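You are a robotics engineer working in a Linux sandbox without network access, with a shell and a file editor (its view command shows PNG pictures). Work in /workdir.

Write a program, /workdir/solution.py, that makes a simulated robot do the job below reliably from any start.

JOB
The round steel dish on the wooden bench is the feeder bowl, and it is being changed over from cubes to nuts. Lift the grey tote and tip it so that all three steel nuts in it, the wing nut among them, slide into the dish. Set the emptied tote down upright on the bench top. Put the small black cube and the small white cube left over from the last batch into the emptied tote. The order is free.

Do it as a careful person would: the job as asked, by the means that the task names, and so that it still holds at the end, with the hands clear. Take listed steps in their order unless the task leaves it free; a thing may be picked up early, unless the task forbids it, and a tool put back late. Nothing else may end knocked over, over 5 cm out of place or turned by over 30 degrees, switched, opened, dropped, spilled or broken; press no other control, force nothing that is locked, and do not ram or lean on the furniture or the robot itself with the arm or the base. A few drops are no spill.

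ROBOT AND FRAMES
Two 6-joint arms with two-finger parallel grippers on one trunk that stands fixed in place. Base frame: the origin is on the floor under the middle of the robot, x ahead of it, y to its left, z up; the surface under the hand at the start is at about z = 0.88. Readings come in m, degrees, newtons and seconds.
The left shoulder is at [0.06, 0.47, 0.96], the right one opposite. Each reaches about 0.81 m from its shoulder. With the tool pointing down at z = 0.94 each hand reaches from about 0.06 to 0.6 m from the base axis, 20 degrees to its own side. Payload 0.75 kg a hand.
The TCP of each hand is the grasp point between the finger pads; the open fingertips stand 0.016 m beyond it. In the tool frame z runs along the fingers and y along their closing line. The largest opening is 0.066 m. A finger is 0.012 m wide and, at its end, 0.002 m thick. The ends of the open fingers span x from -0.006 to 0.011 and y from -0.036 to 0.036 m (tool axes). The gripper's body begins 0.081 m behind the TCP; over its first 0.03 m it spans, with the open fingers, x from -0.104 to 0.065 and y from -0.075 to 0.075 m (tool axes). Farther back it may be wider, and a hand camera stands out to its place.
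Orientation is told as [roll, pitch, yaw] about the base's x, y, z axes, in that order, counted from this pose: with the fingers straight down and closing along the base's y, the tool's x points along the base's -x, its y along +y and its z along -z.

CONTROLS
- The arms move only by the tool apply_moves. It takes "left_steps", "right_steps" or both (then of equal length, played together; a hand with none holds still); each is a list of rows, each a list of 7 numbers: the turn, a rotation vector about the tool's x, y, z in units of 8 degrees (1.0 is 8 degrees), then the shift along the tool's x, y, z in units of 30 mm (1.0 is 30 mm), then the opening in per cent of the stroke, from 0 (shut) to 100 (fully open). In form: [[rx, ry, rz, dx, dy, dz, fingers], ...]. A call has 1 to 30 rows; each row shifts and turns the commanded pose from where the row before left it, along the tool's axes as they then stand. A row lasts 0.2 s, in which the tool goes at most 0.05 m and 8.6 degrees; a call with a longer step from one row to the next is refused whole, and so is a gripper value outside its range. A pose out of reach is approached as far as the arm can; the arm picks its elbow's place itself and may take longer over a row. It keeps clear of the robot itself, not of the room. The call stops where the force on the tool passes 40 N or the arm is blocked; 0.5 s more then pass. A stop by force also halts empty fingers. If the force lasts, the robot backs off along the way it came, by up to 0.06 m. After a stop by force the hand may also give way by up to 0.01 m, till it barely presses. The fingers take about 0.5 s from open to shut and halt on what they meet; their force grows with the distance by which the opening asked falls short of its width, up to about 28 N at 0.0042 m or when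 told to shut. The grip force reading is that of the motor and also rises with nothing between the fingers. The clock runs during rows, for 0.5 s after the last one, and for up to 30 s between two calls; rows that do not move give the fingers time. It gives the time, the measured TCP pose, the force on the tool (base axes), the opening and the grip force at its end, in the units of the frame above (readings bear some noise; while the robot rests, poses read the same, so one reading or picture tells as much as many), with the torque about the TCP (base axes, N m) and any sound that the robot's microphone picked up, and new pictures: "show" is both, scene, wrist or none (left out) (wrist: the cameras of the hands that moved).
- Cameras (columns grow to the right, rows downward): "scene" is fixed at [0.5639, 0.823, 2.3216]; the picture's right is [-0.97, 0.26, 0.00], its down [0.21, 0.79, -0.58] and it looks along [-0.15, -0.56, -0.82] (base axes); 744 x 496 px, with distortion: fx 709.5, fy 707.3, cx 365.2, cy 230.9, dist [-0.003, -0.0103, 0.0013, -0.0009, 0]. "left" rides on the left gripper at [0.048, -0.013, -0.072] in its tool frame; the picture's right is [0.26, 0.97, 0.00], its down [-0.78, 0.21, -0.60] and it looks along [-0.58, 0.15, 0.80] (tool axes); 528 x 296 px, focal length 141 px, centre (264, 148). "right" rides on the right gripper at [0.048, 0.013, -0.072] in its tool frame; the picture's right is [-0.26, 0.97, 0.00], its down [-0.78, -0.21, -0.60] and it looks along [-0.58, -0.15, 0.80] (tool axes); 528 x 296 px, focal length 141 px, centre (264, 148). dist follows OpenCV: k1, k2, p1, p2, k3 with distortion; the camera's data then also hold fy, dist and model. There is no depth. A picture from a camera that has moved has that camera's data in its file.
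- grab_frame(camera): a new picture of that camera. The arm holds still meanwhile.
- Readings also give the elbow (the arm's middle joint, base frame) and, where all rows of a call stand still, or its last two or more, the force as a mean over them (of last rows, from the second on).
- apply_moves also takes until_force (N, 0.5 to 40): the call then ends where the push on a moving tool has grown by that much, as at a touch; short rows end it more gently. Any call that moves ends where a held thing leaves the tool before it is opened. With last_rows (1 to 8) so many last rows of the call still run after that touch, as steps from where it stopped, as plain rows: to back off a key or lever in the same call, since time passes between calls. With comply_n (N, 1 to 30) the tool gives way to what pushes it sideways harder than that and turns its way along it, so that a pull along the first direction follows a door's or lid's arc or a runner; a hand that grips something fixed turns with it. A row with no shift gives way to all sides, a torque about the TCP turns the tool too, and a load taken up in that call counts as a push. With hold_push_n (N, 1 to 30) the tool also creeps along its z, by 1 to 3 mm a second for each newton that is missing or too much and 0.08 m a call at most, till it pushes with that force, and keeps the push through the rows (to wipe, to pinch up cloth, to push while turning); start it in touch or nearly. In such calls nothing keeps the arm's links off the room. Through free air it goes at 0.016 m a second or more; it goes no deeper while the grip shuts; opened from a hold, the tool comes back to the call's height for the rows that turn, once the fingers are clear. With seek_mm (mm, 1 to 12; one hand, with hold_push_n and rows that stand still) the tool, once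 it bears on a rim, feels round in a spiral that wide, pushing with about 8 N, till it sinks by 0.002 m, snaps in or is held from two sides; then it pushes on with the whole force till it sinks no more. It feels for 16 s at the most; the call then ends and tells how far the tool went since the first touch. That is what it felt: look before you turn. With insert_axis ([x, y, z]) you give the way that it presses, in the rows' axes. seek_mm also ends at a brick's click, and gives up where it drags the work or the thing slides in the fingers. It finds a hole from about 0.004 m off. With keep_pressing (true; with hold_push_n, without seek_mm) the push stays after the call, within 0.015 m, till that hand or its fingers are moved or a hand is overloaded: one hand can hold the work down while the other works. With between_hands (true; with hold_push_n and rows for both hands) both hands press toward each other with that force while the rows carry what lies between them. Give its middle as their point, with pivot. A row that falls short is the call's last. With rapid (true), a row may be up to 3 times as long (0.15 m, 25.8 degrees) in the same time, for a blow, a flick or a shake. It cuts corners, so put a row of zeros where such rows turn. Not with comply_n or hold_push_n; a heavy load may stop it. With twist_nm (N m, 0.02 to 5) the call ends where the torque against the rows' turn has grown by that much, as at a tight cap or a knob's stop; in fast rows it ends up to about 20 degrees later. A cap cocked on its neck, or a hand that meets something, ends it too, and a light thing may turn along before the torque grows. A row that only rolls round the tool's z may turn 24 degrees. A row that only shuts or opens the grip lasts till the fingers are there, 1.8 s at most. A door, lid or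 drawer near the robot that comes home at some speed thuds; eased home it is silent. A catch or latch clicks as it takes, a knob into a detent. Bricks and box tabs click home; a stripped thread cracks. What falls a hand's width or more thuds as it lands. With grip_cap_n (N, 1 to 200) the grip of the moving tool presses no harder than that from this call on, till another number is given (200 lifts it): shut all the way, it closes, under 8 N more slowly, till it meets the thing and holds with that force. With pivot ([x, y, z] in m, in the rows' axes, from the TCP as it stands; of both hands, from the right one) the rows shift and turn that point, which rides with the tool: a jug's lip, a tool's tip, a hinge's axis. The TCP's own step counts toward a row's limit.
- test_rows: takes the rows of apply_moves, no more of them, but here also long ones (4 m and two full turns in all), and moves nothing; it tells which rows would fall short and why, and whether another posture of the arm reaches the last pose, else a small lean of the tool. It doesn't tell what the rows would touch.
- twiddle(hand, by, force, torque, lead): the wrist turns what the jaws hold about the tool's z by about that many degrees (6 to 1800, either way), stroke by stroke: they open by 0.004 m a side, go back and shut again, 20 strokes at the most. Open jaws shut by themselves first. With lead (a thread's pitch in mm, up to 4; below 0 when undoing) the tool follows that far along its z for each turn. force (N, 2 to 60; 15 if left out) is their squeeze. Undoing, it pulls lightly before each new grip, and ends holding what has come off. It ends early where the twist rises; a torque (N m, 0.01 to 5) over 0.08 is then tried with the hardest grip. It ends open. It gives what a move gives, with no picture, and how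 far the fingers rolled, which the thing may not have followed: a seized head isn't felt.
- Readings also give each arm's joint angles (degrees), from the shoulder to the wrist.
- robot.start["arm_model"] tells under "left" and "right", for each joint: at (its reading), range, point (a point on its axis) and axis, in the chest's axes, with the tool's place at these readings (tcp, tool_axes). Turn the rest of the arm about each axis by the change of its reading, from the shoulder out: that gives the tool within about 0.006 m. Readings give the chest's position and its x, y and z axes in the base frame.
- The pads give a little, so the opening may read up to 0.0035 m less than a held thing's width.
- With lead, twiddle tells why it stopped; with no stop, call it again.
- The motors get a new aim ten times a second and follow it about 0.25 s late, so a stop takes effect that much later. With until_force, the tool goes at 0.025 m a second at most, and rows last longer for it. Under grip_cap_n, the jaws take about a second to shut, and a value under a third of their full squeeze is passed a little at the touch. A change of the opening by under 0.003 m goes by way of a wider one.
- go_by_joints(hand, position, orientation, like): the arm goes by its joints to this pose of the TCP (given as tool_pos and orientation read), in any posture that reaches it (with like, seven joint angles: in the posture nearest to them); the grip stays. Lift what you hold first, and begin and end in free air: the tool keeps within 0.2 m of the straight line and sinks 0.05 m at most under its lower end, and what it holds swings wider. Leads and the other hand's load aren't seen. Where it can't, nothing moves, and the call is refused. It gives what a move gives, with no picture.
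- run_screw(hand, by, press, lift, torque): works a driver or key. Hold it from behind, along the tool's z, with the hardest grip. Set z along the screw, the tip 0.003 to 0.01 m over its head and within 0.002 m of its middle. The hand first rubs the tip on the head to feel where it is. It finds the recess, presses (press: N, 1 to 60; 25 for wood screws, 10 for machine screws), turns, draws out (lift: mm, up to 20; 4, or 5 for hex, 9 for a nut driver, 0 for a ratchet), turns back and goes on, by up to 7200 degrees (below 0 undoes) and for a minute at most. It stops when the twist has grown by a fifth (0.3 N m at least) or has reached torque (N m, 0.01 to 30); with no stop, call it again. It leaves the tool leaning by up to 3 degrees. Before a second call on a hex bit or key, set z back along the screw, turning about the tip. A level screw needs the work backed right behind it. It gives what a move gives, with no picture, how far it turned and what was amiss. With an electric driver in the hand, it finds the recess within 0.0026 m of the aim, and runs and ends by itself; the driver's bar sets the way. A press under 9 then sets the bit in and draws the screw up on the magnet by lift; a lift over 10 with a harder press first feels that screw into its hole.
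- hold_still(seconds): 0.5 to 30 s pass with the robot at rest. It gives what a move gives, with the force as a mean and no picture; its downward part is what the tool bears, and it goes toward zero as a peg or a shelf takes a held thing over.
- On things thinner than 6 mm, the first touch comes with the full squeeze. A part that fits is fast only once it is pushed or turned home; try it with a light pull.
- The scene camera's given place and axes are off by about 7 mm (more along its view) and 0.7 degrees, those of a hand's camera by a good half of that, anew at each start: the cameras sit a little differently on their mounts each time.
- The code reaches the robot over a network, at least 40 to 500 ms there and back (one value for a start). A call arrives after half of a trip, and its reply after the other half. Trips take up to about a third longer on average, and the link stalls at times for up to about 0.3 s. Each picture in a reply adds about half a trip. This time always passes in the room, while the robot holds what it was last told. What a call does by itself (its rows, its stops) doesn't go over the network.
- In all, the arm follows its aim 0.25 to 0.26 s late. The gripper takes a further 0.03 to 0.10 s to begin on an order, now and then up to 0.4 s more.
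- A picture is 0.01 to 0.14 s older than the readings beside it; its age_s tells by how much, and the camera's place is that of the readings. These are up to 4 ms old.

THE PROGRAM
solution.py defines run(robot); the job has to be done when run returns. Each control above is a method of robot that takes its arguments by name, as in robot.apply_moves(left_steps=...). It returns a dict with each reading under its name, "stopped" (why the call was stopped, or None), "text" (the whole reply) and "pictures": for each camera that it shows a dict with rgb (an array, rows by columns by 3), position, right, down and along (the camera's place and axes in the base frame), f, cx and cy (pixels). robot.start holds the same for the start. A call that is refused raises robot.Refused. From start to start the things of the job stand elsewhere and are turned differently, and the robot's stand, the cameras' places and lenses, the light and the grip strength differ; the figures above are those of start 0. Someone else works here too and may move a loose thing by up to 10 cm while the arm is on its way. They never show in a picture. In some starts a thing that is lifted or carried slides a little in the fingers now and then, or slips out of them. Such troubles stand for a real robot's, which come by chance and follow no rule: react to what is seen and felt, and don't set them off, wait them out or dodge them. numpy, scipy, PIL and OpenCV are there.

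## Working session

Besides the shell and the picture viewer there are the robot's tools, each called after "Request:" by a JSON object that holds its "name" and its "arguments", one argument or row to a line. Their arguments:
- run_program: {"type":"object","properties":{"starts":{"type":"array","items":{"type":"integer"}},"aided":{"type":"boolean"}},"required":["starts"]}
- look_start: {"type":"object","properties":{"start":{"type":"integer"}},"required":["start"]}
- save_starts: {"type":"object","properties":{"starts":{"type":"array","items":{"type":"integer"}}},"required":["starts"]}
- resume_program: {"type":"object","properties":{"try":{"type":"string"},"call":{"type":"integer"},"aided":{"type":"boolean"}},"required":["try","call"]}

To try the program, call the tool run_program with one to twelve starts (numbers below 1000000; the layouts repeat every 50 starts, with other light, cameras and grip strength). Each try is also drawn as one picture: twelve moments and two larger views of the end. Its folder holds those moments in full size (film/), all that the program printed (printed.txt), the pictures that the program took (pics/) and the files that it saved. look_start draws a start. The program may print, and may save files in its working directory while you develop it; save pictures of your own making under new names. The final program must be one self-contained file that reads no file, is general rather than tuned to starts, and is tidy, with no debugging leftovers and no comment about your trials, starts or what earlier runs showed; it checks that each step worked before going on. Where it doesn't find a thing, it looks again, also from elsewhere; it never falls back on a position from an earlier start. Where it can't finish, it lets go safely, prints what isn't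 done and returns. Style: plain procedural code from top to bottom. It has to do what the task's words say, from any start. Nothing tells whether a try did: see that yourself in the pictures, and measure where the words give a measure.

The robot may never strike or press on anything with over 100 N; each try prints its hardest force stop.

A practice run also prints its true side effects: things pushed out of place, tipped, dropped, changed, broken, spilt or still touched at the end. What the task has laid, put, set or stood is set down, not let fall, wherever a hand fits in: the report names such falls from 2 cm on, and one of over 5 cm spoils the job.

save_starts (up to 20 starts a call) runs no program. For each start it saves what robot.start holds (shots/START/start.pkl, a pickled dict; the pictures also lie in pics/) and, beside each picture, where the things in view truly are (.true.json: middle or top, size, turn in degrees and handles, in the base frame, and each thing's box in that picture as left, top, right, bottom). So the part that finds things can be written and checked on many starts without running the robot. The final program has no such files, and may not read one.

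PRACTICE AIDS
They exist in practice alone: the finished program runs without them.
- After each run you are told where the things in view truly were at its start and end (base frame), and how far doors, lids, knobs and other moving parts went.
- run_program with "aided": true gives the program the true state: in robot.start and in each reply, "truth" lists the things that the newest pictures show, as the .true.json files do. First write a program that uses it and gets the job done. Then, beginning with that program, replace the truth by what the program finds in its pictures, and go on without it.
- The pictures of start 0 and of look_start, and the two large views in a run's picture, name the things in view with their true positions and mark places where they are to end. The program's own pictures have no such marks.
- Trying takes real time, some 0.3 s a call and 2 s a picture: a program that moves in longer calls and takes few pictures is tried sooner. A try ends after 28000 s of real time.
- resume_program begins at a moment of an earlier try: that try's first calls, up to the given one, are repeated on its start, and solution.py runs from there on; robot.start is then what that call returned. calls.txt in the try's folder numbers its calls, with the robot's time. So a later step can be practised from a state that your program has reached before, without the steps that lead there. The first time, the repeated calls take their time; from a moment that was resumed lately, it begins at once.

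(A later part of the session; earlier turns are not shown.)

View /tmp/a.png

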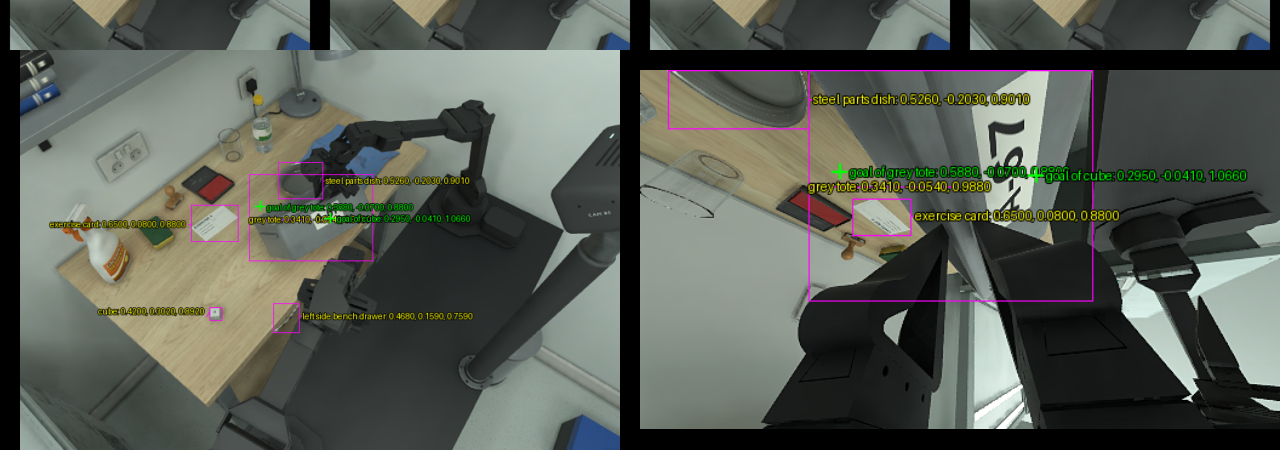

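```bash
cd /workdir && cat dev/build.sh && cat dev/src/a_head.py && cat dev/src/c_motion.py
```

```text
#!/bin/sh
cd /workdir/dev/src; if [ "$1" = final ]; then cat a_head.py b_vision.py c_motion.py d_job.py; else cat a_head.py b_vision.py c_motion.py d_job.py z_debug.py; fi > /workdir/solution.py
"""Tip the nuts from the tote into the dish, set the tote down and put both cubes in it.

Things are found by fitting their outlines to the pictures. The right hand
carries the tote by its near wall and pours over one corner, while the left
hand's camera watches that corner and the dish. A pose is a pair of a place
and a frame (a rotation matrix); angles are in degrees.
"""
import itertools

import cv2
import numpy as np
from scipy.spatial.transform import Rotation

X, Y, Z = np.eye(3)
DOWN = np.diag([-1.0, 1.0, -1.0])
BENCH = 0.88
WORK_AREA = np.array([0.2, -0.5]), np.array([0.72, 0.46])
CUBES = ("black cube", "white cube")

# The things, each measured from the middle of its foot.
TOTE_HALF, TOTE_HEIGHT, TOTE_FLOOR, TOTE_FLANGE = np.array([0.1, 0.15]), 0.12, 0.004, 0.013
TOTE_GRIP = np.array([-0.09, 0.0, 0.08])
TOTE_LIP = np.array([0.087, 0.137, 0.12])
DISH_RADIUS, DISH_HEIGHT = 0.074, 0.039
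CUBE_HALF = 0.0121
NUT_CLUTTER = 600

# The robot.
SIDE = {"left": 1, "right": -1}
UPPER_ARM, FOREARM, HAND = np.array([0.06, 0, 0.3]), 0.3, 0.2
JOINTS_LOW = np.array([-170, -60, 30, -170, 10, -170])
JOINTS_HIGH = np.array([170, 67, 168, 170, 123, 170])
FAST, EASY, SLOW = 1.0, 0.55, 0.3
ATTEMPTS = 7
TRAVEL_HEIGHT = BENCH + 0.19
GOOD_WIDTH = {"tote": (0.002, 0.0105), "black cube": (0.017, 0.037), "white cube": (0.017, 0.037)}

STATE = {}
THINGS = {}


class Setback(Exception):
    """A step did not work out and has to be made safe and begun again."""


# ---------------------------------------------------------------- geometry

def turn(vector):
    """Rotation matrix of a rotation vector."""
    return Rotation.from_rotvec(np.radians(vector)).as_matrix()


def turn_vector(frame):
    return np.degrees(Rotation.from_matrix(frame).as_rotvec())


def heading(vector):
    return np.degrees(np.arctan2(vector[1], vector[0]))


def length(vector):
    return np.linalg.norm(vector, axis=-1)


def ramp(value, zero, one):
    return np.clip((value - zero) / (one - zero), 0, 1)


def box_points(low, high, step=0.012):
    spans = [np.linspace(a, b, int(np.ceil(abs(b - a) / step)) + 1) for a, b in zip(low, high)]
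    return np.stack(np.meshgrid(*spans), -1).reshape(-1, 3)


def pointing(yaw, lean):
    """The frame of a hand that leans from straight down toward a compass direction."""
    return turn(yaw * Z) @ turn(-lean * Y) @ DOWN


def tipped(direction, tilt, skew):
    """The frame of the tote tipped toward a compass direction, skewed so that one corner is lowest."""
    return turn(direction * Z) @ turn(tilt * Y) @ turn(-skew * Z)


def righting(frame):
    """The small turn that would stand a frame upright."""
    return turn(np.degrees(np.cross(frame[:, 2], Z)))


# ---------------------------------------------------------------- arms

def shoulder(hand):
    return np.array([0.06, 0.47 * SIDE[hand], 0.96])


def joints_for(hand, place, frame):
    """The six joint angles of a pose; out of reach, those of the arm stretched toward it."""
    wrist = place - HAND * frame[:, 2] - shoulder(hand)
    upper, crook = length(UPPER_ARM), np.arctan2(UPPER_ARM[0], UPPER_ARM[2])
    bend = np.arccos(np.clip((wrist @ wrist - upper ** 2 - FOREARM ** 2) / (2 * upper * FOREARM), -1, 0.956))
    lean = np.arctan2(length(wrist[:2]), wrist[2]) - np.arctan2(FOREARM * np.sin(bend), upper + FOREARM * np.cos(bend))
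    forearm = turn(heading(wrist) * Z) @ turn(np.degrees(lean + bend) * Y)
    return np.r_[heading(wrist), np.degrees([lean - crook, bend + crook]),
                 Rotation.from_matrix(forearm.T @ frame).as_euler("ZYZ", degrees=True)]


def pose_for(hand, joints):
    upper = turn(joints[0] * Z) @ turn(joints[1] * Y)
    forearm = upper @ turn(joints[2] * Y)
    frame = forearm @ Rotation.from_euler("ZYZ", joints[3:], degrees=True).as_matrix()
    return shoulder(hand) + upper @ UPPER_ARM + FOREARM * forearm[:, 2] + HAND * frame[:, 2], frame


def slack(hand, place, frame):
    """How many degrees the joint nearest to its limit has to spare in a pose."""
    joints = joints_for(hand, place, frame)
    return min((joints - JOINTS_LOW).min(), (JOINTS_HIGH - joints).min())


def tool_pose(hand):
    reply = STATE["reply"]
    frame = Rotation.from_euler("xyz", reply[hand + "_orientation"], degrees=True).as_matrix() @ DOWN
    return np.array(reply[hand + "_tool_pos"]), frame


def grip_width(hand):
    return STATE["reply"][hand + "_grip_width"]


def holds(hand):
    """Whether the fingers squeeze their load, and at the width that it should have."""
    low, high = GOOD_WIDTH[STATE[hand]["load"]]
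    return low < grip_width(hand) < high and STATE["reply"][hand + "_grasp_force"] > 8


def play(hand, poses):
    """Send one row for each pose and check the load; tells whether all rows were played."""
    arm, rows = STATE[hand], []
    for (last_place, last_frame), (place, frame) in zip([arm["command"]] + poses, poses):
        rows.append(np.r_[turn_vector(last_frame.T @ frame) / 8, last_frame.T @ (place - last_place) / 0.03,
                          arm["opening"]].tolist())
    STATE["reply"] = reply = STATE["robot"].apply_moves(**{hand + "_steps": rows})
    cut_short = bool(reply["stopped"]) or "out of reach" in reply["text"]
    arm["command"] = tool_pose(hand) if cut_short else poses[-1]
    if arm["firm"] and not holds(hand):
        arm["firm"] = False
        raise Setback(f"the {arm['load']} slipped")
    return not cut_short


def glide(hand, place, frame, pace):
    """Lead the command to a pose, with all joints turning evenly and without dipping on the way."""
    arm = STATE[hand]
    start = joints_for(hand, *arm["command"])
    end = np.clip(joints_for(hand, place, frame), JOINTS_LOW - 2, JOINTS_HIGH + 2)
    probes = [pose_for(hand, joints) for joints in np.linspace(start, end, 9)]
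    rows = 8 * max(max(length(b[0] - a[0]) / 0.045, length(turn_vector(a[1].T @ b[1])) / 7.8)
                   for a, b in zip(probes, probes[1:]))
    rows = int(max(rows, abs(end - start).max() / 9) / pace) + 1
    path = []
    for share in np.arange(1, rows + 1) / rows:
        point, facing = pose_for(hand, start + share * (end - start))
        point[2] = max(point[2], (1 - share) * probes[0][0][2] + share * probes[-1][0][2])
        path.append((point, facing))
    batch = 6 if arm["firm"] else 30
    return all(play(hand, path[i:i + batch]) for i in range(0, rows, batch))


def move(hand, place, frame, pace=FAST, within=None):
    """Bring a hand to a pose. The soft joints trail, so the command leads by what they lacked before."""
    arm, place = STATE[hand], np.array(place, float)
    if slack(hand, place, frame) < 0:
        raise Setback(f"the {hand} hand can't reach {np.round(place, 2)}")
    if length(place - tool_pose(hand)[0]) > 0.06:
        arm["lead"], arm["twist"] = (0.014 if arm["load"] == "tote" else 0.004) * Z, np.zeros(3)
    halt = None
    for _ in range(5):
        arrived = glide(hand, place + arm["lead"], turn(arm["twist"]) @ frame, pace)
        here, facing = tool_pose(hand)
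        if not arrived:
            if halt is not None and length(here - halt) < 0.01:
                break
            halt, pace = here, min(pace, EASY)
            continue
        lag = arm["command"][0] - here
        if lag[2] < -0.018 or length(lag[:2]) > 0.03:
            glide(hand, here + arm["lead"], facing, EASY)
            break
        arm["lead"] = np.clip(lag, [-0.015, -0.015, -0.012], [0.015, 0.015, 0.045])
        arm["twist"] = np.clip(turn_vector(arm["command"][1] @ facing.T), -4, 4)
        if within is None or length(place - here) < within:
            return
    if length(place - here) > 0.02:
        raise Setback(f"the {hand} arm is blocked")


def lower(hand, place, frame):
    """Let a load down toward a place in small steps, until the hand stays behind because the load bears."""
    arm = STATE[hand]
    point, facing = np.r_[(place + arm["lead"])[:2], arm["command"][0][2]], turn(arm["twist"]) @ frame
    arm["firm"] = False
    while tool_pose(hand)[0][2] - point[2] < 0.016:
        point = point - 0.007 * Z
        if point[2] < place[2] - 0.06:
            raise Setback(f"the {arm['load']} found no footing")
        glide(hand, point, facing, SLOW)
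    glide(hand, point + 0.014 * Z, facing, SLOW)


def set_fingers(hand, opening):
    arm = STATE[hand]
    arm["opening"] = opening
    if opening:
        arm["load"], arm["firm"] = None, False
    for _ in range(3):
        if play(hand, [arm["command"]] * 3):
            break


def rise(hand):
    """Take a hand straight up until it is above the things on the bench."""
    place, frame = tool_pose(hand)
    if place[2] < TRAVEL_HEIGHT - 0.02:
        place[2] = TRAVEL_HEIGHT + 0.015
        for _ in range(3):
            if glide(hand, place, frame, FAST):
                break


def travel(hand, place, frame, pace=FAST):
    """Go to a pose by a way that leads over the things on the bench."""
    rise(hand)
    if place[2] < TRAVEL_HEIGHT - 0.01:
        move(hand, [place[0], place[1], TRAVEL_HEIGHT], frame, pace)
    move(hand, place, frame, pace)


def park(hand):
    place = np.array([0.11, 0.21 * SIDE[hand], 1.1])
    if length(tool_pose(hand)[0] - place) > 0.04:
        travel(hand, place, pointing(-78 * SIDE[hand], 0))


# ---------------------------------------------------------------- looking

def take_view(camera):
    picture = STATE["robot"].grab_frame(camera=camera)["pictures"][camera]
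    if camera in SIDE:
        return make_view(picture, STATE["wood"][camera], (*tool_pose(camera), grip_width(camera)))
    return make_view(dict(picture, position=picture["position"] + STATE["scene shift"]), STATE["wood"][camera])


def note(view, names):
    """Put on the map those of the named things that a view shows; gives the names of the rest."""
    missing = []
    for name in names:
        pose = spot(view, name)
        if pose:
            THINGS[name] = np.r_[pose[0][:2], BENCH], turn(heading(pose[1][:, 0]) * Z)
        else:
            missing.append(name)
    return missing


def calibrate(tote):
    """Bring the map up to date, and shift it and the scene camera so that the tote is where a hand has found it."""
    if "tote" not in note(take_view("scene"), SHAPE):
        shift = (tote - THINGS["tote"][0]) * [1, 1, 0]
        STATE["scene shift"] += shift
        THINGS.update({name: (place + shift, frame) for name, (place, frame) in THINGS.items()})
    THINGS["tote"] = np.r_[tote[:2], BENCH], THINGS["tote"][1]


def align(view):
    """Correct the pose of a hand's camera so that it sees the tote where the map has it."""
    seen = spot(view, "tote", THINGS["tote"])
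    if not seen:
        return view
    error = THINGS["tote"][1] @ seen[1].T
    return dict(view, position=THINGS["tote"][0] + error @ (view["position"] - seen[0]), axes=error @ view["axes"])


def locate(names, from_close=()):
    """Map what the scene picture shows; look with the hands for named things not seen, or wanted from close by."""
    for hand in SIDE:
        park(hand)
    unseen = note(take_view("scene"), SHAPE)
    missing = [name for name in names if name in unseen or name in from_close]
    for hand in ("left", "right") if missing == ["white cube"] else ("right", "left"):
        for x, y, z, yaw, lean in ((0.26, 0.29, 1.14, 10, 8), (0.39, 0.27, 1.14, 10, 22), (0.48, 0.2, 1.09, 35, 25)):
            if missing:
                travel(hand, [x, y * SIDE[hand], z], pointing(-yaw * SIDE[hand], lean))
                view = take_view(hand)
                missing = note(view if "tote" in missing else align(view), missing)
        park(hand)
    if missing:
        raise Setback("can't find the " + " or the ".join(missing))


def close_in(hand, name, stages, looks):
    """Lead a hand through poses that are given relative to a thing, looking from the first few; gives its place."""
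    place, frame = THINGS[name]
    layout = frame
    travel(hand, place + frame @ stages[0][0], frame @ stages[0][1])
    for stage, (offset, facing) in enumerate(stages[1:], 1):
        if stage <= looks:
            seen = spot(take_view(hand), name, (place, frame), 0.06 if stage == 1 else 0.035)
            if not seen:
                raise Setback(f"the {name} is not where it was")
            # The wrist is not quite turned as it reads, so directions are taken from the map and the level bench.
            here, frame = tool_pose(hand)[0], seen[1]
            layout = THINGS[name][1] if name == "tote" else righting(frame) @ frame
            change = frame.T @ (seen[0] - here) + layout.T @ (here - place)
            if name == "tote" and stage > 1:
                change[1] = 0  # The tote's ends are out of sight from this close.
            place = place + layout @ change
        move(hand, place + layout @ offset, frame @ facing, EASY, within=0.004 if stage == len(stages) - 1 else 0.008)
    return place


# ---------------------------------------------------------------- room to move

def hand_points(opening):
    """Points that fill the gripper, in its own axes."""
    half = opening / 100 * 0.033
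    boxes = [([-0.112, -0.023, -0.14], [-0.04, 0.023, -0.085]), ([0.03, -0.026, -0.11], [0.066, 0.026, -0.068]),
             ([-0.04, -0.055, -0.14], [0.035, 0.055, -0.08]), ([-0.035, -0.035, -0.22], [0.035, 0.035, -0.14])]
    for side in (-1, 1):
        boxes += [([-0.008, side * half, -0.02], [0.012, side * (half + 0.008), 0.016]),
                  ([-0.02, side * half, -0.045], [0.016, side * (half + 0.024), -0.02]),
                  ([-0.035, side * half, -0.11], [0.02, side * (half + 0.043), -0.045])]
    return np.vstack([box_points(low, high) for low, high in boxes])


def clearance(points):
    """The least distance of some points from the walls of the tote and the dish, and from the work area's bounds."""
    beyond = (abs((points - THINGS["tote"][0]) @ THINGS["tote"][1])[:, :2] - TOTE_HALF).max(axis=1)
    radial = length((points - THINGS["dish"][0])[:, :2]) - DISH_RADIUS
    gaps = [(WORK_AREA[1][0] - points[:, 0]).min(), (points[:, 1] - WORK_AREA[0][1] + 0.1).min()]
    for outside, height in ((beyond, TOTE_HEIGHT), (radial, DISH_HEIGHT)):
        sideways = np.maximum(np.maximum(outside, -TOTE_FLANGE - outside), 0)
        gaps.append(np.hypot(sideways, np.maximum(points[:, 2] - BENCH - height, 0)).min())
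    return min(gaps)


def ease(hand, points, place, frame, stand_off):
    """How much room a hand has at a pose and on the way in: up to 1.4, and 0 or less where there is none."""
    before = place - stand_off * frame[:, 2]
    spare = min(slack(hand, point, frame) for point in (place, before, np.maximum(before, [-9, -9, TRAVEL_HEIGHT])))
    if spare < 5:
        return -1
    room = min(clearance(place + points @ frame.T), clearance((place + before) / 2 + points @ frame.T))
    scores = ramp(spare, 0, 30), ramp(room, 0, 0.035)
    return min(scores) * (1 + 0.4 * max(scores))
```

```bash
cd /workdir && cat dev/src/d_job.py && cat dev/src/z_debug.py
```

```text
# ---------------------------------------------------------------- the tote

TOTE_HOLD = pointing(90, 24)
DROOP = turn(-8 * Y)


def stretch(hand, place, frame):
    """How nearly an arm is stretched in a pose: 0 at ease, 1 near the end of its reach."""
    return max(0, (length(place - HAND * frame[:, 2] - shoulder(hand)) - 0.525) / 0.06)


def free_place():
    """Where to stand the tote: near where it stood, clear of the other things and in easy reach of both hands."""
    home, frame = THINGS["home"]
    best = None
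    for shift in box_points([-0.06, -0.08, 0], [0.025, 0.08, 0]):
        cost = (length(shift) / 0.08) ** 2 + 3 * stretch("right", home + shift + frame @ TOTE_GRIP, frame @ TOTE_HOLD) ** 2
        for hand, side in SIDE.items():
            cost += 3 * stretch(hand, home + shift - 0.01 * side * Y, frame @ pointing(-90 * side, 35)) ** 2
        for name, (place, _) in THINGS.items():
            if name == "dish" or (name in CUBES and name not in STATE["stowed"]):
                gap = (abs((place - home - shift) @ frame)[:2] - TOTE_HALF).max()
                cost += 3 * np.exp(-(gap - (DISH_RADIUS if name == "dish" else 0.025)) / 0.015)
        if best is None or cost < best[0]:
            best = cost, home + shift
    return best[1], frame


def hand_for_tote(place, frame):
    """The right hand's pose that brings the held tote to a pose."""
    offset, hand_frame = STATE["hold"]
    return place + frame @ TOTE_GRIP + offset, frame @ hand_frame


def held_tote():
    """The pose of the held tote, going by the right hand's readings."""
    offset, hand_frame = STATE["hold"]
    place, facing = tool_pose("right")
    frame = facing @ hand_frame.T
    return place - offset - frame @ TOTE_GRIP, frame


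def see_held_tote(view):
    """Measure how the tote lies in the hand, as this camera has it; tells whether it was made out."""
    guess = held_tote()
    pivot = guess[0] + guess[1] @ TOTE_GRIP
    matches = [refine(view, "tote", guess, pivot, size * np.array([0.02, 0.02, 0.02, 0, 7, 7, 7]), tries)
               for size, tries in ((0.4, 600), (1, 6000))]
    (place, frame), merit = max(matches, key=lambda match: match[1])
    if merit < 0.33:
        return False
    here, facing = tool_pose("right")
    STATE["hold"] = here - place - frame @ TOTE_GRIP, frame.T @ facing
    return True


def take_tote():
    """Grip the near long wall at its middle and lift; a tote too far off is first drawn nearer."""
    place, frame = THINGS["tote"]
    THINGS.setdefault("home", (place, frame))
    far = stretch("right", place + frame @ TOTE_GRIP, frame @ TOTE_HOLD)
    grip = TOTE_GRIP - 0.08 * Y if far > 1.15 else TOTE_GRIP
    stages = [(grip + offset, TOTE_HOLD) for offset in ([0, -0.1, 0.13], [0, -0.04, 0.09], [0, 0, 0])]
    place = close_in("right", "tote", stages, 2)
    set_fingers("right", 0)
    if not 0.002 < grip_width("right") < 0.017:
        raise Setback("the fingers missed the tote's wall")
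    calibrate(place)
    place, frame = THINGS["tote"]
    here, facing = tool_pose("right")
    STATE["right"]["load"], STATE["trail"], STATE["stood"] = "tote", [], False
    STATE["first hold"] = STATE["hold"] = here - place - frame @ TOTE_GRIP, DROOP @ frame.T @ facing
    if far > 1.15:
        raise Setback("the tote has to be drawn nearer")
    level = frame @ STATE["hold"][1]
    move("right", here + 0.04 * Z, level, SLOW, within=0.02)
    if not holds("right"):
        raise Setback("the tote slipped")
    STATE["right"]["firm"] = True
    move("right", here + [-0.01 - 0.015 * far, -0.02, 0.11], level, SLOW, within=0.025)


def carry(place, frame, pace=EASY):
    """Move the hand that holds the tote, and remember the way back."""
    STATE["trail"].append(tool_pose("right"))
    move("right", place, frame, pace)


def pouring_pose(dish, direction, tilt, height):
    """The right hand's pose that holds the tote's lip at a height over the dish's rim, short of its middle."""
    frame = tipped(direction, tilt, 21)
    lip = dish + (DISH_HEIGHT + height) * Z - 0.022 * turn(direction * Z) @ X
    return hand_for_tote(lip - frame @ TOTE_LIP, frame)


def watch_dish(bearing):
    """Hold the left hand's camera low over the bench, looking at the dish along a compass direction."""
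    frame = pointing(bearing, 73)
    places = [THINGS["dish"][0] + 0.17 * Z - distance * turn(bearing * Z) @ X for distance in (0.36, 0.4, 0.45, 0.5)]
    travel("left", max(places, key=lambda place: min(slack("left", place, frame), 22)), frame)


def see_pour(dish):
    """Look with the left hand at the held tote and the dish; gives the place of the dish, or None."""
    view = take_view("left")
    if not see_held_tote(view):
        return None
    seen = spot(view, "dish", (dish, np.eye(3)), 0.04) or spot(view, "dish", (dish, np.eye(3)), 0.13)
    if not seen:
        return None
    # The picture gives the dish's direction well, but its distance only roughly; the map helps where they agree.
    ray = seen[0] + DISH_HEIGHT * seen[1][:, 2] - view["position"]
    mapped = THINGS["dish"][0] + DISH_HEIGHT * Z
    excess = length(ray) - length(mapped - view["position"])
    trust = 0.5 * ramp(abs(excess), 0.09, 0.05)
    return view["position"] + ray * (1 - trust * excess / length(ray)) - DISH_HEIGHT * Z


def tip_tote(steepest):
    """Swing the tote round, gather the nuts in one corner and let them slide over it into the dish."""
    for place, attitude, pace in (((0.35, -0.12, 1.14), (-40, 0, 0), EASY), ((0.41, -0.15, 1.17), (-90, 22, 10), EASY),
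                                  ((0.44, -0.16, 1.22), (-98, 58, 22), SLOW), ((0.45, -0.16, 1.23), (-98, 70, 42), SLOW)):
        carry(place, tipped(*attitude) @ STATE["hold"][1], pace)
    dish = THINGS["dish"][0]
    direction = heading(dish - shoulder("right")) - 134
    move("right", *pouring_pose(dish + [-0.03, 0.02, 0], direction, 80, 0.11), EASY, within=0.02)
    STATE["trail"].append(tool_pose("right"))
    for bearing in (-82, -97, -72):
        watch_dish(bearing)
        seen = see_pour(dish)
        if seen is not None:
            break
    else:
        raise Setback("can't see the tote over the dish")

    stages = [(82, 0.075), (93, 0.042), (101, 0.03)] + [(tilt, 0.02) for tilt in np.linspace(108, steepest, 5)]
    stage, dish = 0, seen
    for _ in range(3 * len(stages)):
        tilt, height = stages[stage]
        direction = heading(dish - shoulder("right")) - 134
        move("right", *pouring_pose(dish, direction, tilt, height), SLOW if tilt < 100 else SLOW / 2, within=0.007)
        if stage == len(stages) - 1:
            STATE["robot"].hold_still(seconds=1)
            STATE["pours"] += 1
            move("right", *pouring_pose(dish, direction, 115, 0.06), EASY)
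            return
        seen = see_pour(dish)
        if seen is not None and (tilt < 100 or length(seen - dish) > 0.02):
            dish = seen
        miss = length(pouring_pose(dish, direction, tilt, height)[0] - tool_pose("right")[0])
        if miss < 0.015:
            stage += 1
        elif miss > 0.04:
            stage = 0
    raise Setback("the tote won't stay over the dish")


def set_tote_down():
    """Bring the tote back the way it came, stand it on a free place and let go."""
    park("left")
    firm = STATE["right"]["firm"]
    while len(STATE["trail"]) > 1:
        place, frame = STATE["trail"][-1]
        move("right", place + (0 if firm else 0.03) * Z, frame, EASY)
        STATE["trail"].pop()
        if len(STATE["trail"]) == 3:
            note(take_view("scene"), ("dish", *CUBES))
    stand, frame = free_place()
    STATE["hold"] = STATE["first hold"]
    place, facing = hand_for_tote(stand, frame)
    if firm:
        move("right", place + 0.09 * Z, facing, EASY)
        if see_held_tote(take_view("scene")):
            level, facing = hand_for_tote(stand, frame)
            place[:2] = level[:2]
        move("right", place + 0.03 * Z, facing, SLOW, within=0.008)
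    else:
        # A tote that has slid hangs askew from its flange, so its far side lands first.
        facing = frame @ DROOP.T @ frame.T @ facing
        for offset in ([0.04, -0.01, 0.16], [0.04, 0, 0.125], [0, 0, 0.09], [0, 0, 0.05]):
            if tool_pose("right")[0][2] > place[2] + offset[2]:
                move("right", place + offset, facing, SLOW)
    lower("right", place, facing)
    THINGS["tote"], STATE["stood"] = (stand, frame), True
    set_fingers("right", 100)
    move("right", place + frame @ [0, -0.06, 0.11], facing)


def outlook(hand):
    """The pose, relative to the tote, from which a hand sees the tote's floor."""
    place, frame = THINGS["tote"]
    poses = [(np.array([0, SIDE[hand] * back, 0.18]), pointing(-82 * SIDE[hand], lean))
             for back, lean in ((0.06, 14), (0.08, 20), (0.11, 28))]
    return max(poses, key=lambda pose: min(slack(hand, place + frame @ pose[0], frame @ pose[1]), 12))


def look_into_tote(hand):
    """A hand camera's view of the tote's floor, and the tote's pose in it."""
    place, frame = THINGS["tote"]
    offset, facing = outlook(hand)
    travel(hand, place + frame @ offset, frame @ facing)
    view = take_view(hand)
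    seen = spot(view, "tote", THINGS["tote"])
    if not seen:
        raise Setback("the tote is not standing where it should")
    return view, seen


def nuts_in_dish():
    """Look into the dish; tells roughly how many nuts it holds. Nuts that lie in a heap count for less."""
    dish = THINGS["dish"][0]
    facing = pointing(heading(dish - shoulder("right")), 20)
    travel("right", dish + 0.01 * Z - 0.13 * facing[:, 2], facing)
    view = take_view("right")
    seen = spot(view, "dish", THINGS["dish"])
    if not seen:
        raise Setback("the dish is not where it was")
    return clutter(view, *seen) / NUT_CLUTTER


def nuts_in_tote():
    """Look for nuts on the tote's floor; the more speaks for their being out, the clearer a glint has to be."""
    view, seen = look_into_tote("right")
    return glint(view, *seen) > 0.1 * (STATE["pours"] + ramp(STATE["in dish"], 1.5, 2.8))


def empty_tote(attempt):
    locate(["tote", "dish"] if attempt else list(SHAPE))
    full = not STATE["pours"] or nuts_in_tote()
    if full or not STATE["stood"]:
        take_tote()
        if full:
            tip_tote(138 if STATE["pours"] else 133)
        set_tote_down()
    if attempt < ATTEMPTS - 2:
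        STATE["in dish"] = nuts_in_dish()
    if nuts_in_tote():
        raise Setback("there are still nuts in the tote")


# ---------------------------------------------------------------- the cubes

CUBE_OPENING, RELEASE_OPENING = 80, 58


def cube_grip(frame):
    """The TCP's place on a cube, such that the fingers cross its middle and their tips stay off the bench."""
    return 0.0185 * Z - frame @ [0.0025, 0, 0.006]


def plan_pick(name):
    """The hand, and its frame relative to the cube, that has the most room to take a cube."""
    place, frame = THINGS[name]
    points = hand_points(CUBE_OPENING)
    options = []
    for hand, side, askew, lean in itertools.product(SIDE, (0, 90, 180, 270), (-20, -10, 0, 10, 20), range(0, 41, 10)):
        facing = frame @ pointing(side + askew, lean)
        room = ease(hand, points, place + cube_grip(facing), facing, 0.13)
        options.append((room - 0.003 * abs(lean - 24) - 0.0008 * askew ** 2, hand, side + askew, lean))
    score, hand, yaw, lean = max(options)
    if score < -0.5:
        raise Setback(f"the {name} is out of reach")
    return hand, pointing(yaw, lean)


def plan_put(hand):
    """The hand's pose, relative to the tote, that has the most room to put a cube on its floor, or None."""
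    tote, frame = THINGS["tote"]
    points = hand_points(RELEASE_OPENING)
    options = []
    for y, lean in itertools.product(np.linspace(-0.06, 0.06, 13), (20, 25, 30, 35)):
        facing = pointing(-90 * SIDE[hand], lean)
        place = [0, y, TOTE_FLOOR] + cube_grip(facing)
        if all(np.hypot(other[0], other[1] - y) > 0.05 for other in STATE["stowed"].values()):
            options.append((ease(hand, points, tote + frame @ place, frame @ facing, 0.15), (place, facing)))
    score, pose = max(options, key=lambda option: option[0])
    return pose if score > 0 else None


def cube_in_tote(hand, name):
    """Look whether a cube lies in the tote, and note where."""
    view, (tote, frame) = look_into_tote(hand)
    seen = spot(view, name, (tote, frame), 0.14)
    if seen and (abs((seen[0] - tote) @ frame)[:2] < TOTE_LIP[:2]).all():
        STATE["stowed"][name] = (seen[0] - tote) @ frame
    return name in STATE["stowed"]


def stow_cube(attempt, name):
    if name in STATE["carried"]:
        for hand in SIDE:
            locate(["tote"])
            if cube_in_tote(hand, name):
                return
    locate(["tote", "dish", name], from_close=[name] if attempt % 2 else [])
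    hand, frame = plan_pick(name)
    if not plan_put(hand):
        take_tote()
        set_tote_down()
        raise Setback("the tote had to be brought within reach")

    STATE[hand]["opening"] = CUBE_OPENING
    close_in(hand, name, [(cube_grip(frame) - back * frame[:, 2], frame) for back in (0.13, 0.045, 0)], 2)
    set_fingers(hand, 0)
    STATE[hand]["load"] = name
    if not holds(hand):
        raise Setback(f"the fingers missed the {name}")
    STATE["carried"][name] = here, facing = tool_pose(hand)
    STATE[hand]["firm"] = True
    move(hand, here + 0.05 * Z, facing, SLOW)

    place, frame = plan_put(hand)
    close_in(hand, "tote", [outlook(hand), (place - 0.15 * frame[:, 2], frame), (place + 0.014 * Z, frame)], 1)
    here, facing = tool_pose(hand)
    lower(hand, here - 0.014 * Z, facing)
    set_fingers(hand, RELEASE_OPENING)
    move(hand, here - 0.14 * facing[:, 2] + 0.02 * Z, facing, EASY)
    STATE[hand]["opening"] = 100
    if not cube_in_tote(hand, name):
        raise Setback(f"the {name} is not to be seen in the tote")


# ---------------------------------------------------------------- the job

def let_go():
    """Set down whatever the hands hold, open them and take them clear of the bench."""
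    for hand in SIDE:
        load = STATE[hand]["load"]
        if load == "tote" and grip_width(hand) > GOOD_WIDTH[load][0]:
            set_tote_down()
        elif load in STATE["carried"] and holds(hand):
            place, facing = STATE["carried"][load]
            travel(hand, place + 0.01 * Z, facing, EASY)
            lower(hand, place, facing)
        if STATE[hand]["opening"] == 0:
            set_fingers(hand, RELEASE_OPENING)
        rise(hand)
        STATE[hand]["opening"] = 100
        park(hand)


def persist(step, *names):
    """Try a step until it has worked, making things safe after each setback; tells whether it did."""
    for attempt in range(ATTEMPTS):
        try:
            let_go()
            if step:
                step(attempt, *names)
            return True
        except (Setback, STATE["robot"].Refused) as setback:
            print(f"Setback: {setback}.")
    return False


def begin(robot):
    THINGS.clear()
    STATE.clear()
    STATE.update({"robot": robot, "reply": robot.start, "scene shift": np.zeros(3),
                  "pours": 0, "stood": True, "in dish": 0, "carried": {}, "stowed": {}})
    STATE["wood"] = {camera: wood_colour(picture["rgb"]) for camera, picture in robot.start["pictures"].items()}
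    for hand in SIDE:
        STATE[hand] = {"command": tool_pose(hand), "opening": 100, "lead": np.zeros(3), "twist": np.zeros(3),
                       "load": None, "firm": False}


def run(robot):
    begin(robot)
    emptied = persist(empty_tote)
    done = {"tote emptied and set down": emptied, "nuts seen in the dish": STATE["in dish"] > 1.5}
    for name in CUBES:
        done[name + " put into the tote"] = emptied and persist(stow_cube, name)
    done["hands clear"] = persist(None)
    for part, worked in done.items():
        print("Done:" if worked else "NOT DONE:", part)


import pickle as _pk, time as _time, traceback as _tb, sys as _sys
np.set_printoptions(precision=3,suppress=True,linewidth=250)
_OUT=[];_LOG=[]
def _say(*a): _OUT.append(' '.join(str(x) for x in a))
def _who():
    return '/'.join(f.name for f in _tb.extract_stack() if f.name in('locate','take_tote','tip_tote','set_tote_down','stow_cube','close_in','let_go','park','see_pour','watch_dish','nuts_in_dish','pick_cube','put_cube','look_into_tote','lower'))
def _wrap(name,after):
    f=globals()[name]
    def g(*a,**k):
        try: r=f(*a,**k)
        except Setback as e:
            _say('!!SETBACK in',name,e);raise
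        after(r,*a,**k);return r
    globals()[name]=g
def _amove(r,h,p,R,*a,**k):
    q=STATE['reply'];_say(f"{q['t']:.1f}",_who(),h[0],np.array(q[h+'_tool_pos']),'err',np.int32((tool_pose(h)[0]-p)*1000),'lead',np.int32(STATE[h]['lead']*1000),'F',int(length(q[h+'_ft_force'])),'w',q[h+'_grip_width'],'q',np.int32(np.delete(q[h+'_joint angles'],2)))
class _Proxy:
    def __init__(s,r): s.r=r;s.start=r.start;s.Refused=r.Refused
    def __getattr__(s,n):
        def f(**k):
            r=getattr(s.r,n)(**k)
            for l in r['text'].split('\n'):
                if any(w in l for w in('stopped','out of reach','leant','heard','left the')): _say('!!',r.get('t'),_who(),l[:150])
            for h in SIDE:
                if STATE[h]['load'] and r.get(h+'_grasp_force',99)<16: _say('!!',r.get('t'),_who(),'weak grip',h,r[h+'_grasp_force'],r[h+'_grip_width'],r[h+'_tool_pos'])
            d={x:y for x,y in r.items() if x not in('text','arm_model')}
            if n=='grab_frame': d={**{x:y for x,y in STATE['reply'].items() if x!='text'},**d}
            _LOG.append((_who(),d));return r
        return f
_wrap('move',_amove)
_wrap('search',lambda r,v,n,*a:_say('    search',n,'wrist' if v['on hand'] else 'scene',np.round([m[1] for m in r],2),r[0][0][0],np.int32(turn_vector(r[0][0][1]))))
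_M=[0]
_wrap('refine',lambda r,*a:_M.append(r[1]))
_wrap('see_held_tote',lambda r,v:_say('    held',r,np.array(_M[-2:]),np.int32(STATE['hold'][0]*1000),np.int32(turn_vector(TOTE_HOLD@STATE['hold'][1].T))))
_wrap('plan_pick',lambda r,*a:_say('    pick',r[0],r[1][:,2]))
_wrap('plan_put',lambda r,*a:_say('    put',r and (r[0],r[1][:,2])))
_wrap('lower',lambda r,h,p,R:_say('    lowered',h,np.int32((tool_pose(h)[0]-p)*1000)))
_wrap('glint',lambda r,*a:_say('    glint',r))
_wrap('clutter',lambda r,*a:_say('    clutter',r))
_wrap('cube_in_tote',lambda r,h,n:_say('    in tote',n,STATE['stowed'].get(n)))
_S={}
_wrap('spot',lambda r,v,n,*a:_S.update({n:r}))
def _pour(r,*a):
    _say('    dish',r)
    if r is not None: p,F=held_tote();_LOG[-1][1]['est']=dict(lip=p+F@TOTE_LIP,F=F,vis=_S['dish'][0]+DISH_HEIGHT*_S['dish'][1][:,2],map=THINGS['dish'][0]+DISH_HEIGHT*Z,use=r+DISH_HEIGHT*Z)
_wrap('see_pour',_pour)
_wrap('calibrate',lambda r,*a:_say('    shift',STATE['scene shift']))
_wrap('free_place',lambda r,*a:_say('    free',r[0]-THINGS['tote'][0]))
_run=run
def run(robot):
    _LOG.append(('start',robot.start))
    try: _run(_Proxy(robot))
    except Exception: _say('!!CRASH',_tb.format_exc());raise
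    finally:
        _pk.dump(_LOG,open('log.pkl','wb'));open('out.txt','w').write('\n'.join(_OUT)+'\n')
```

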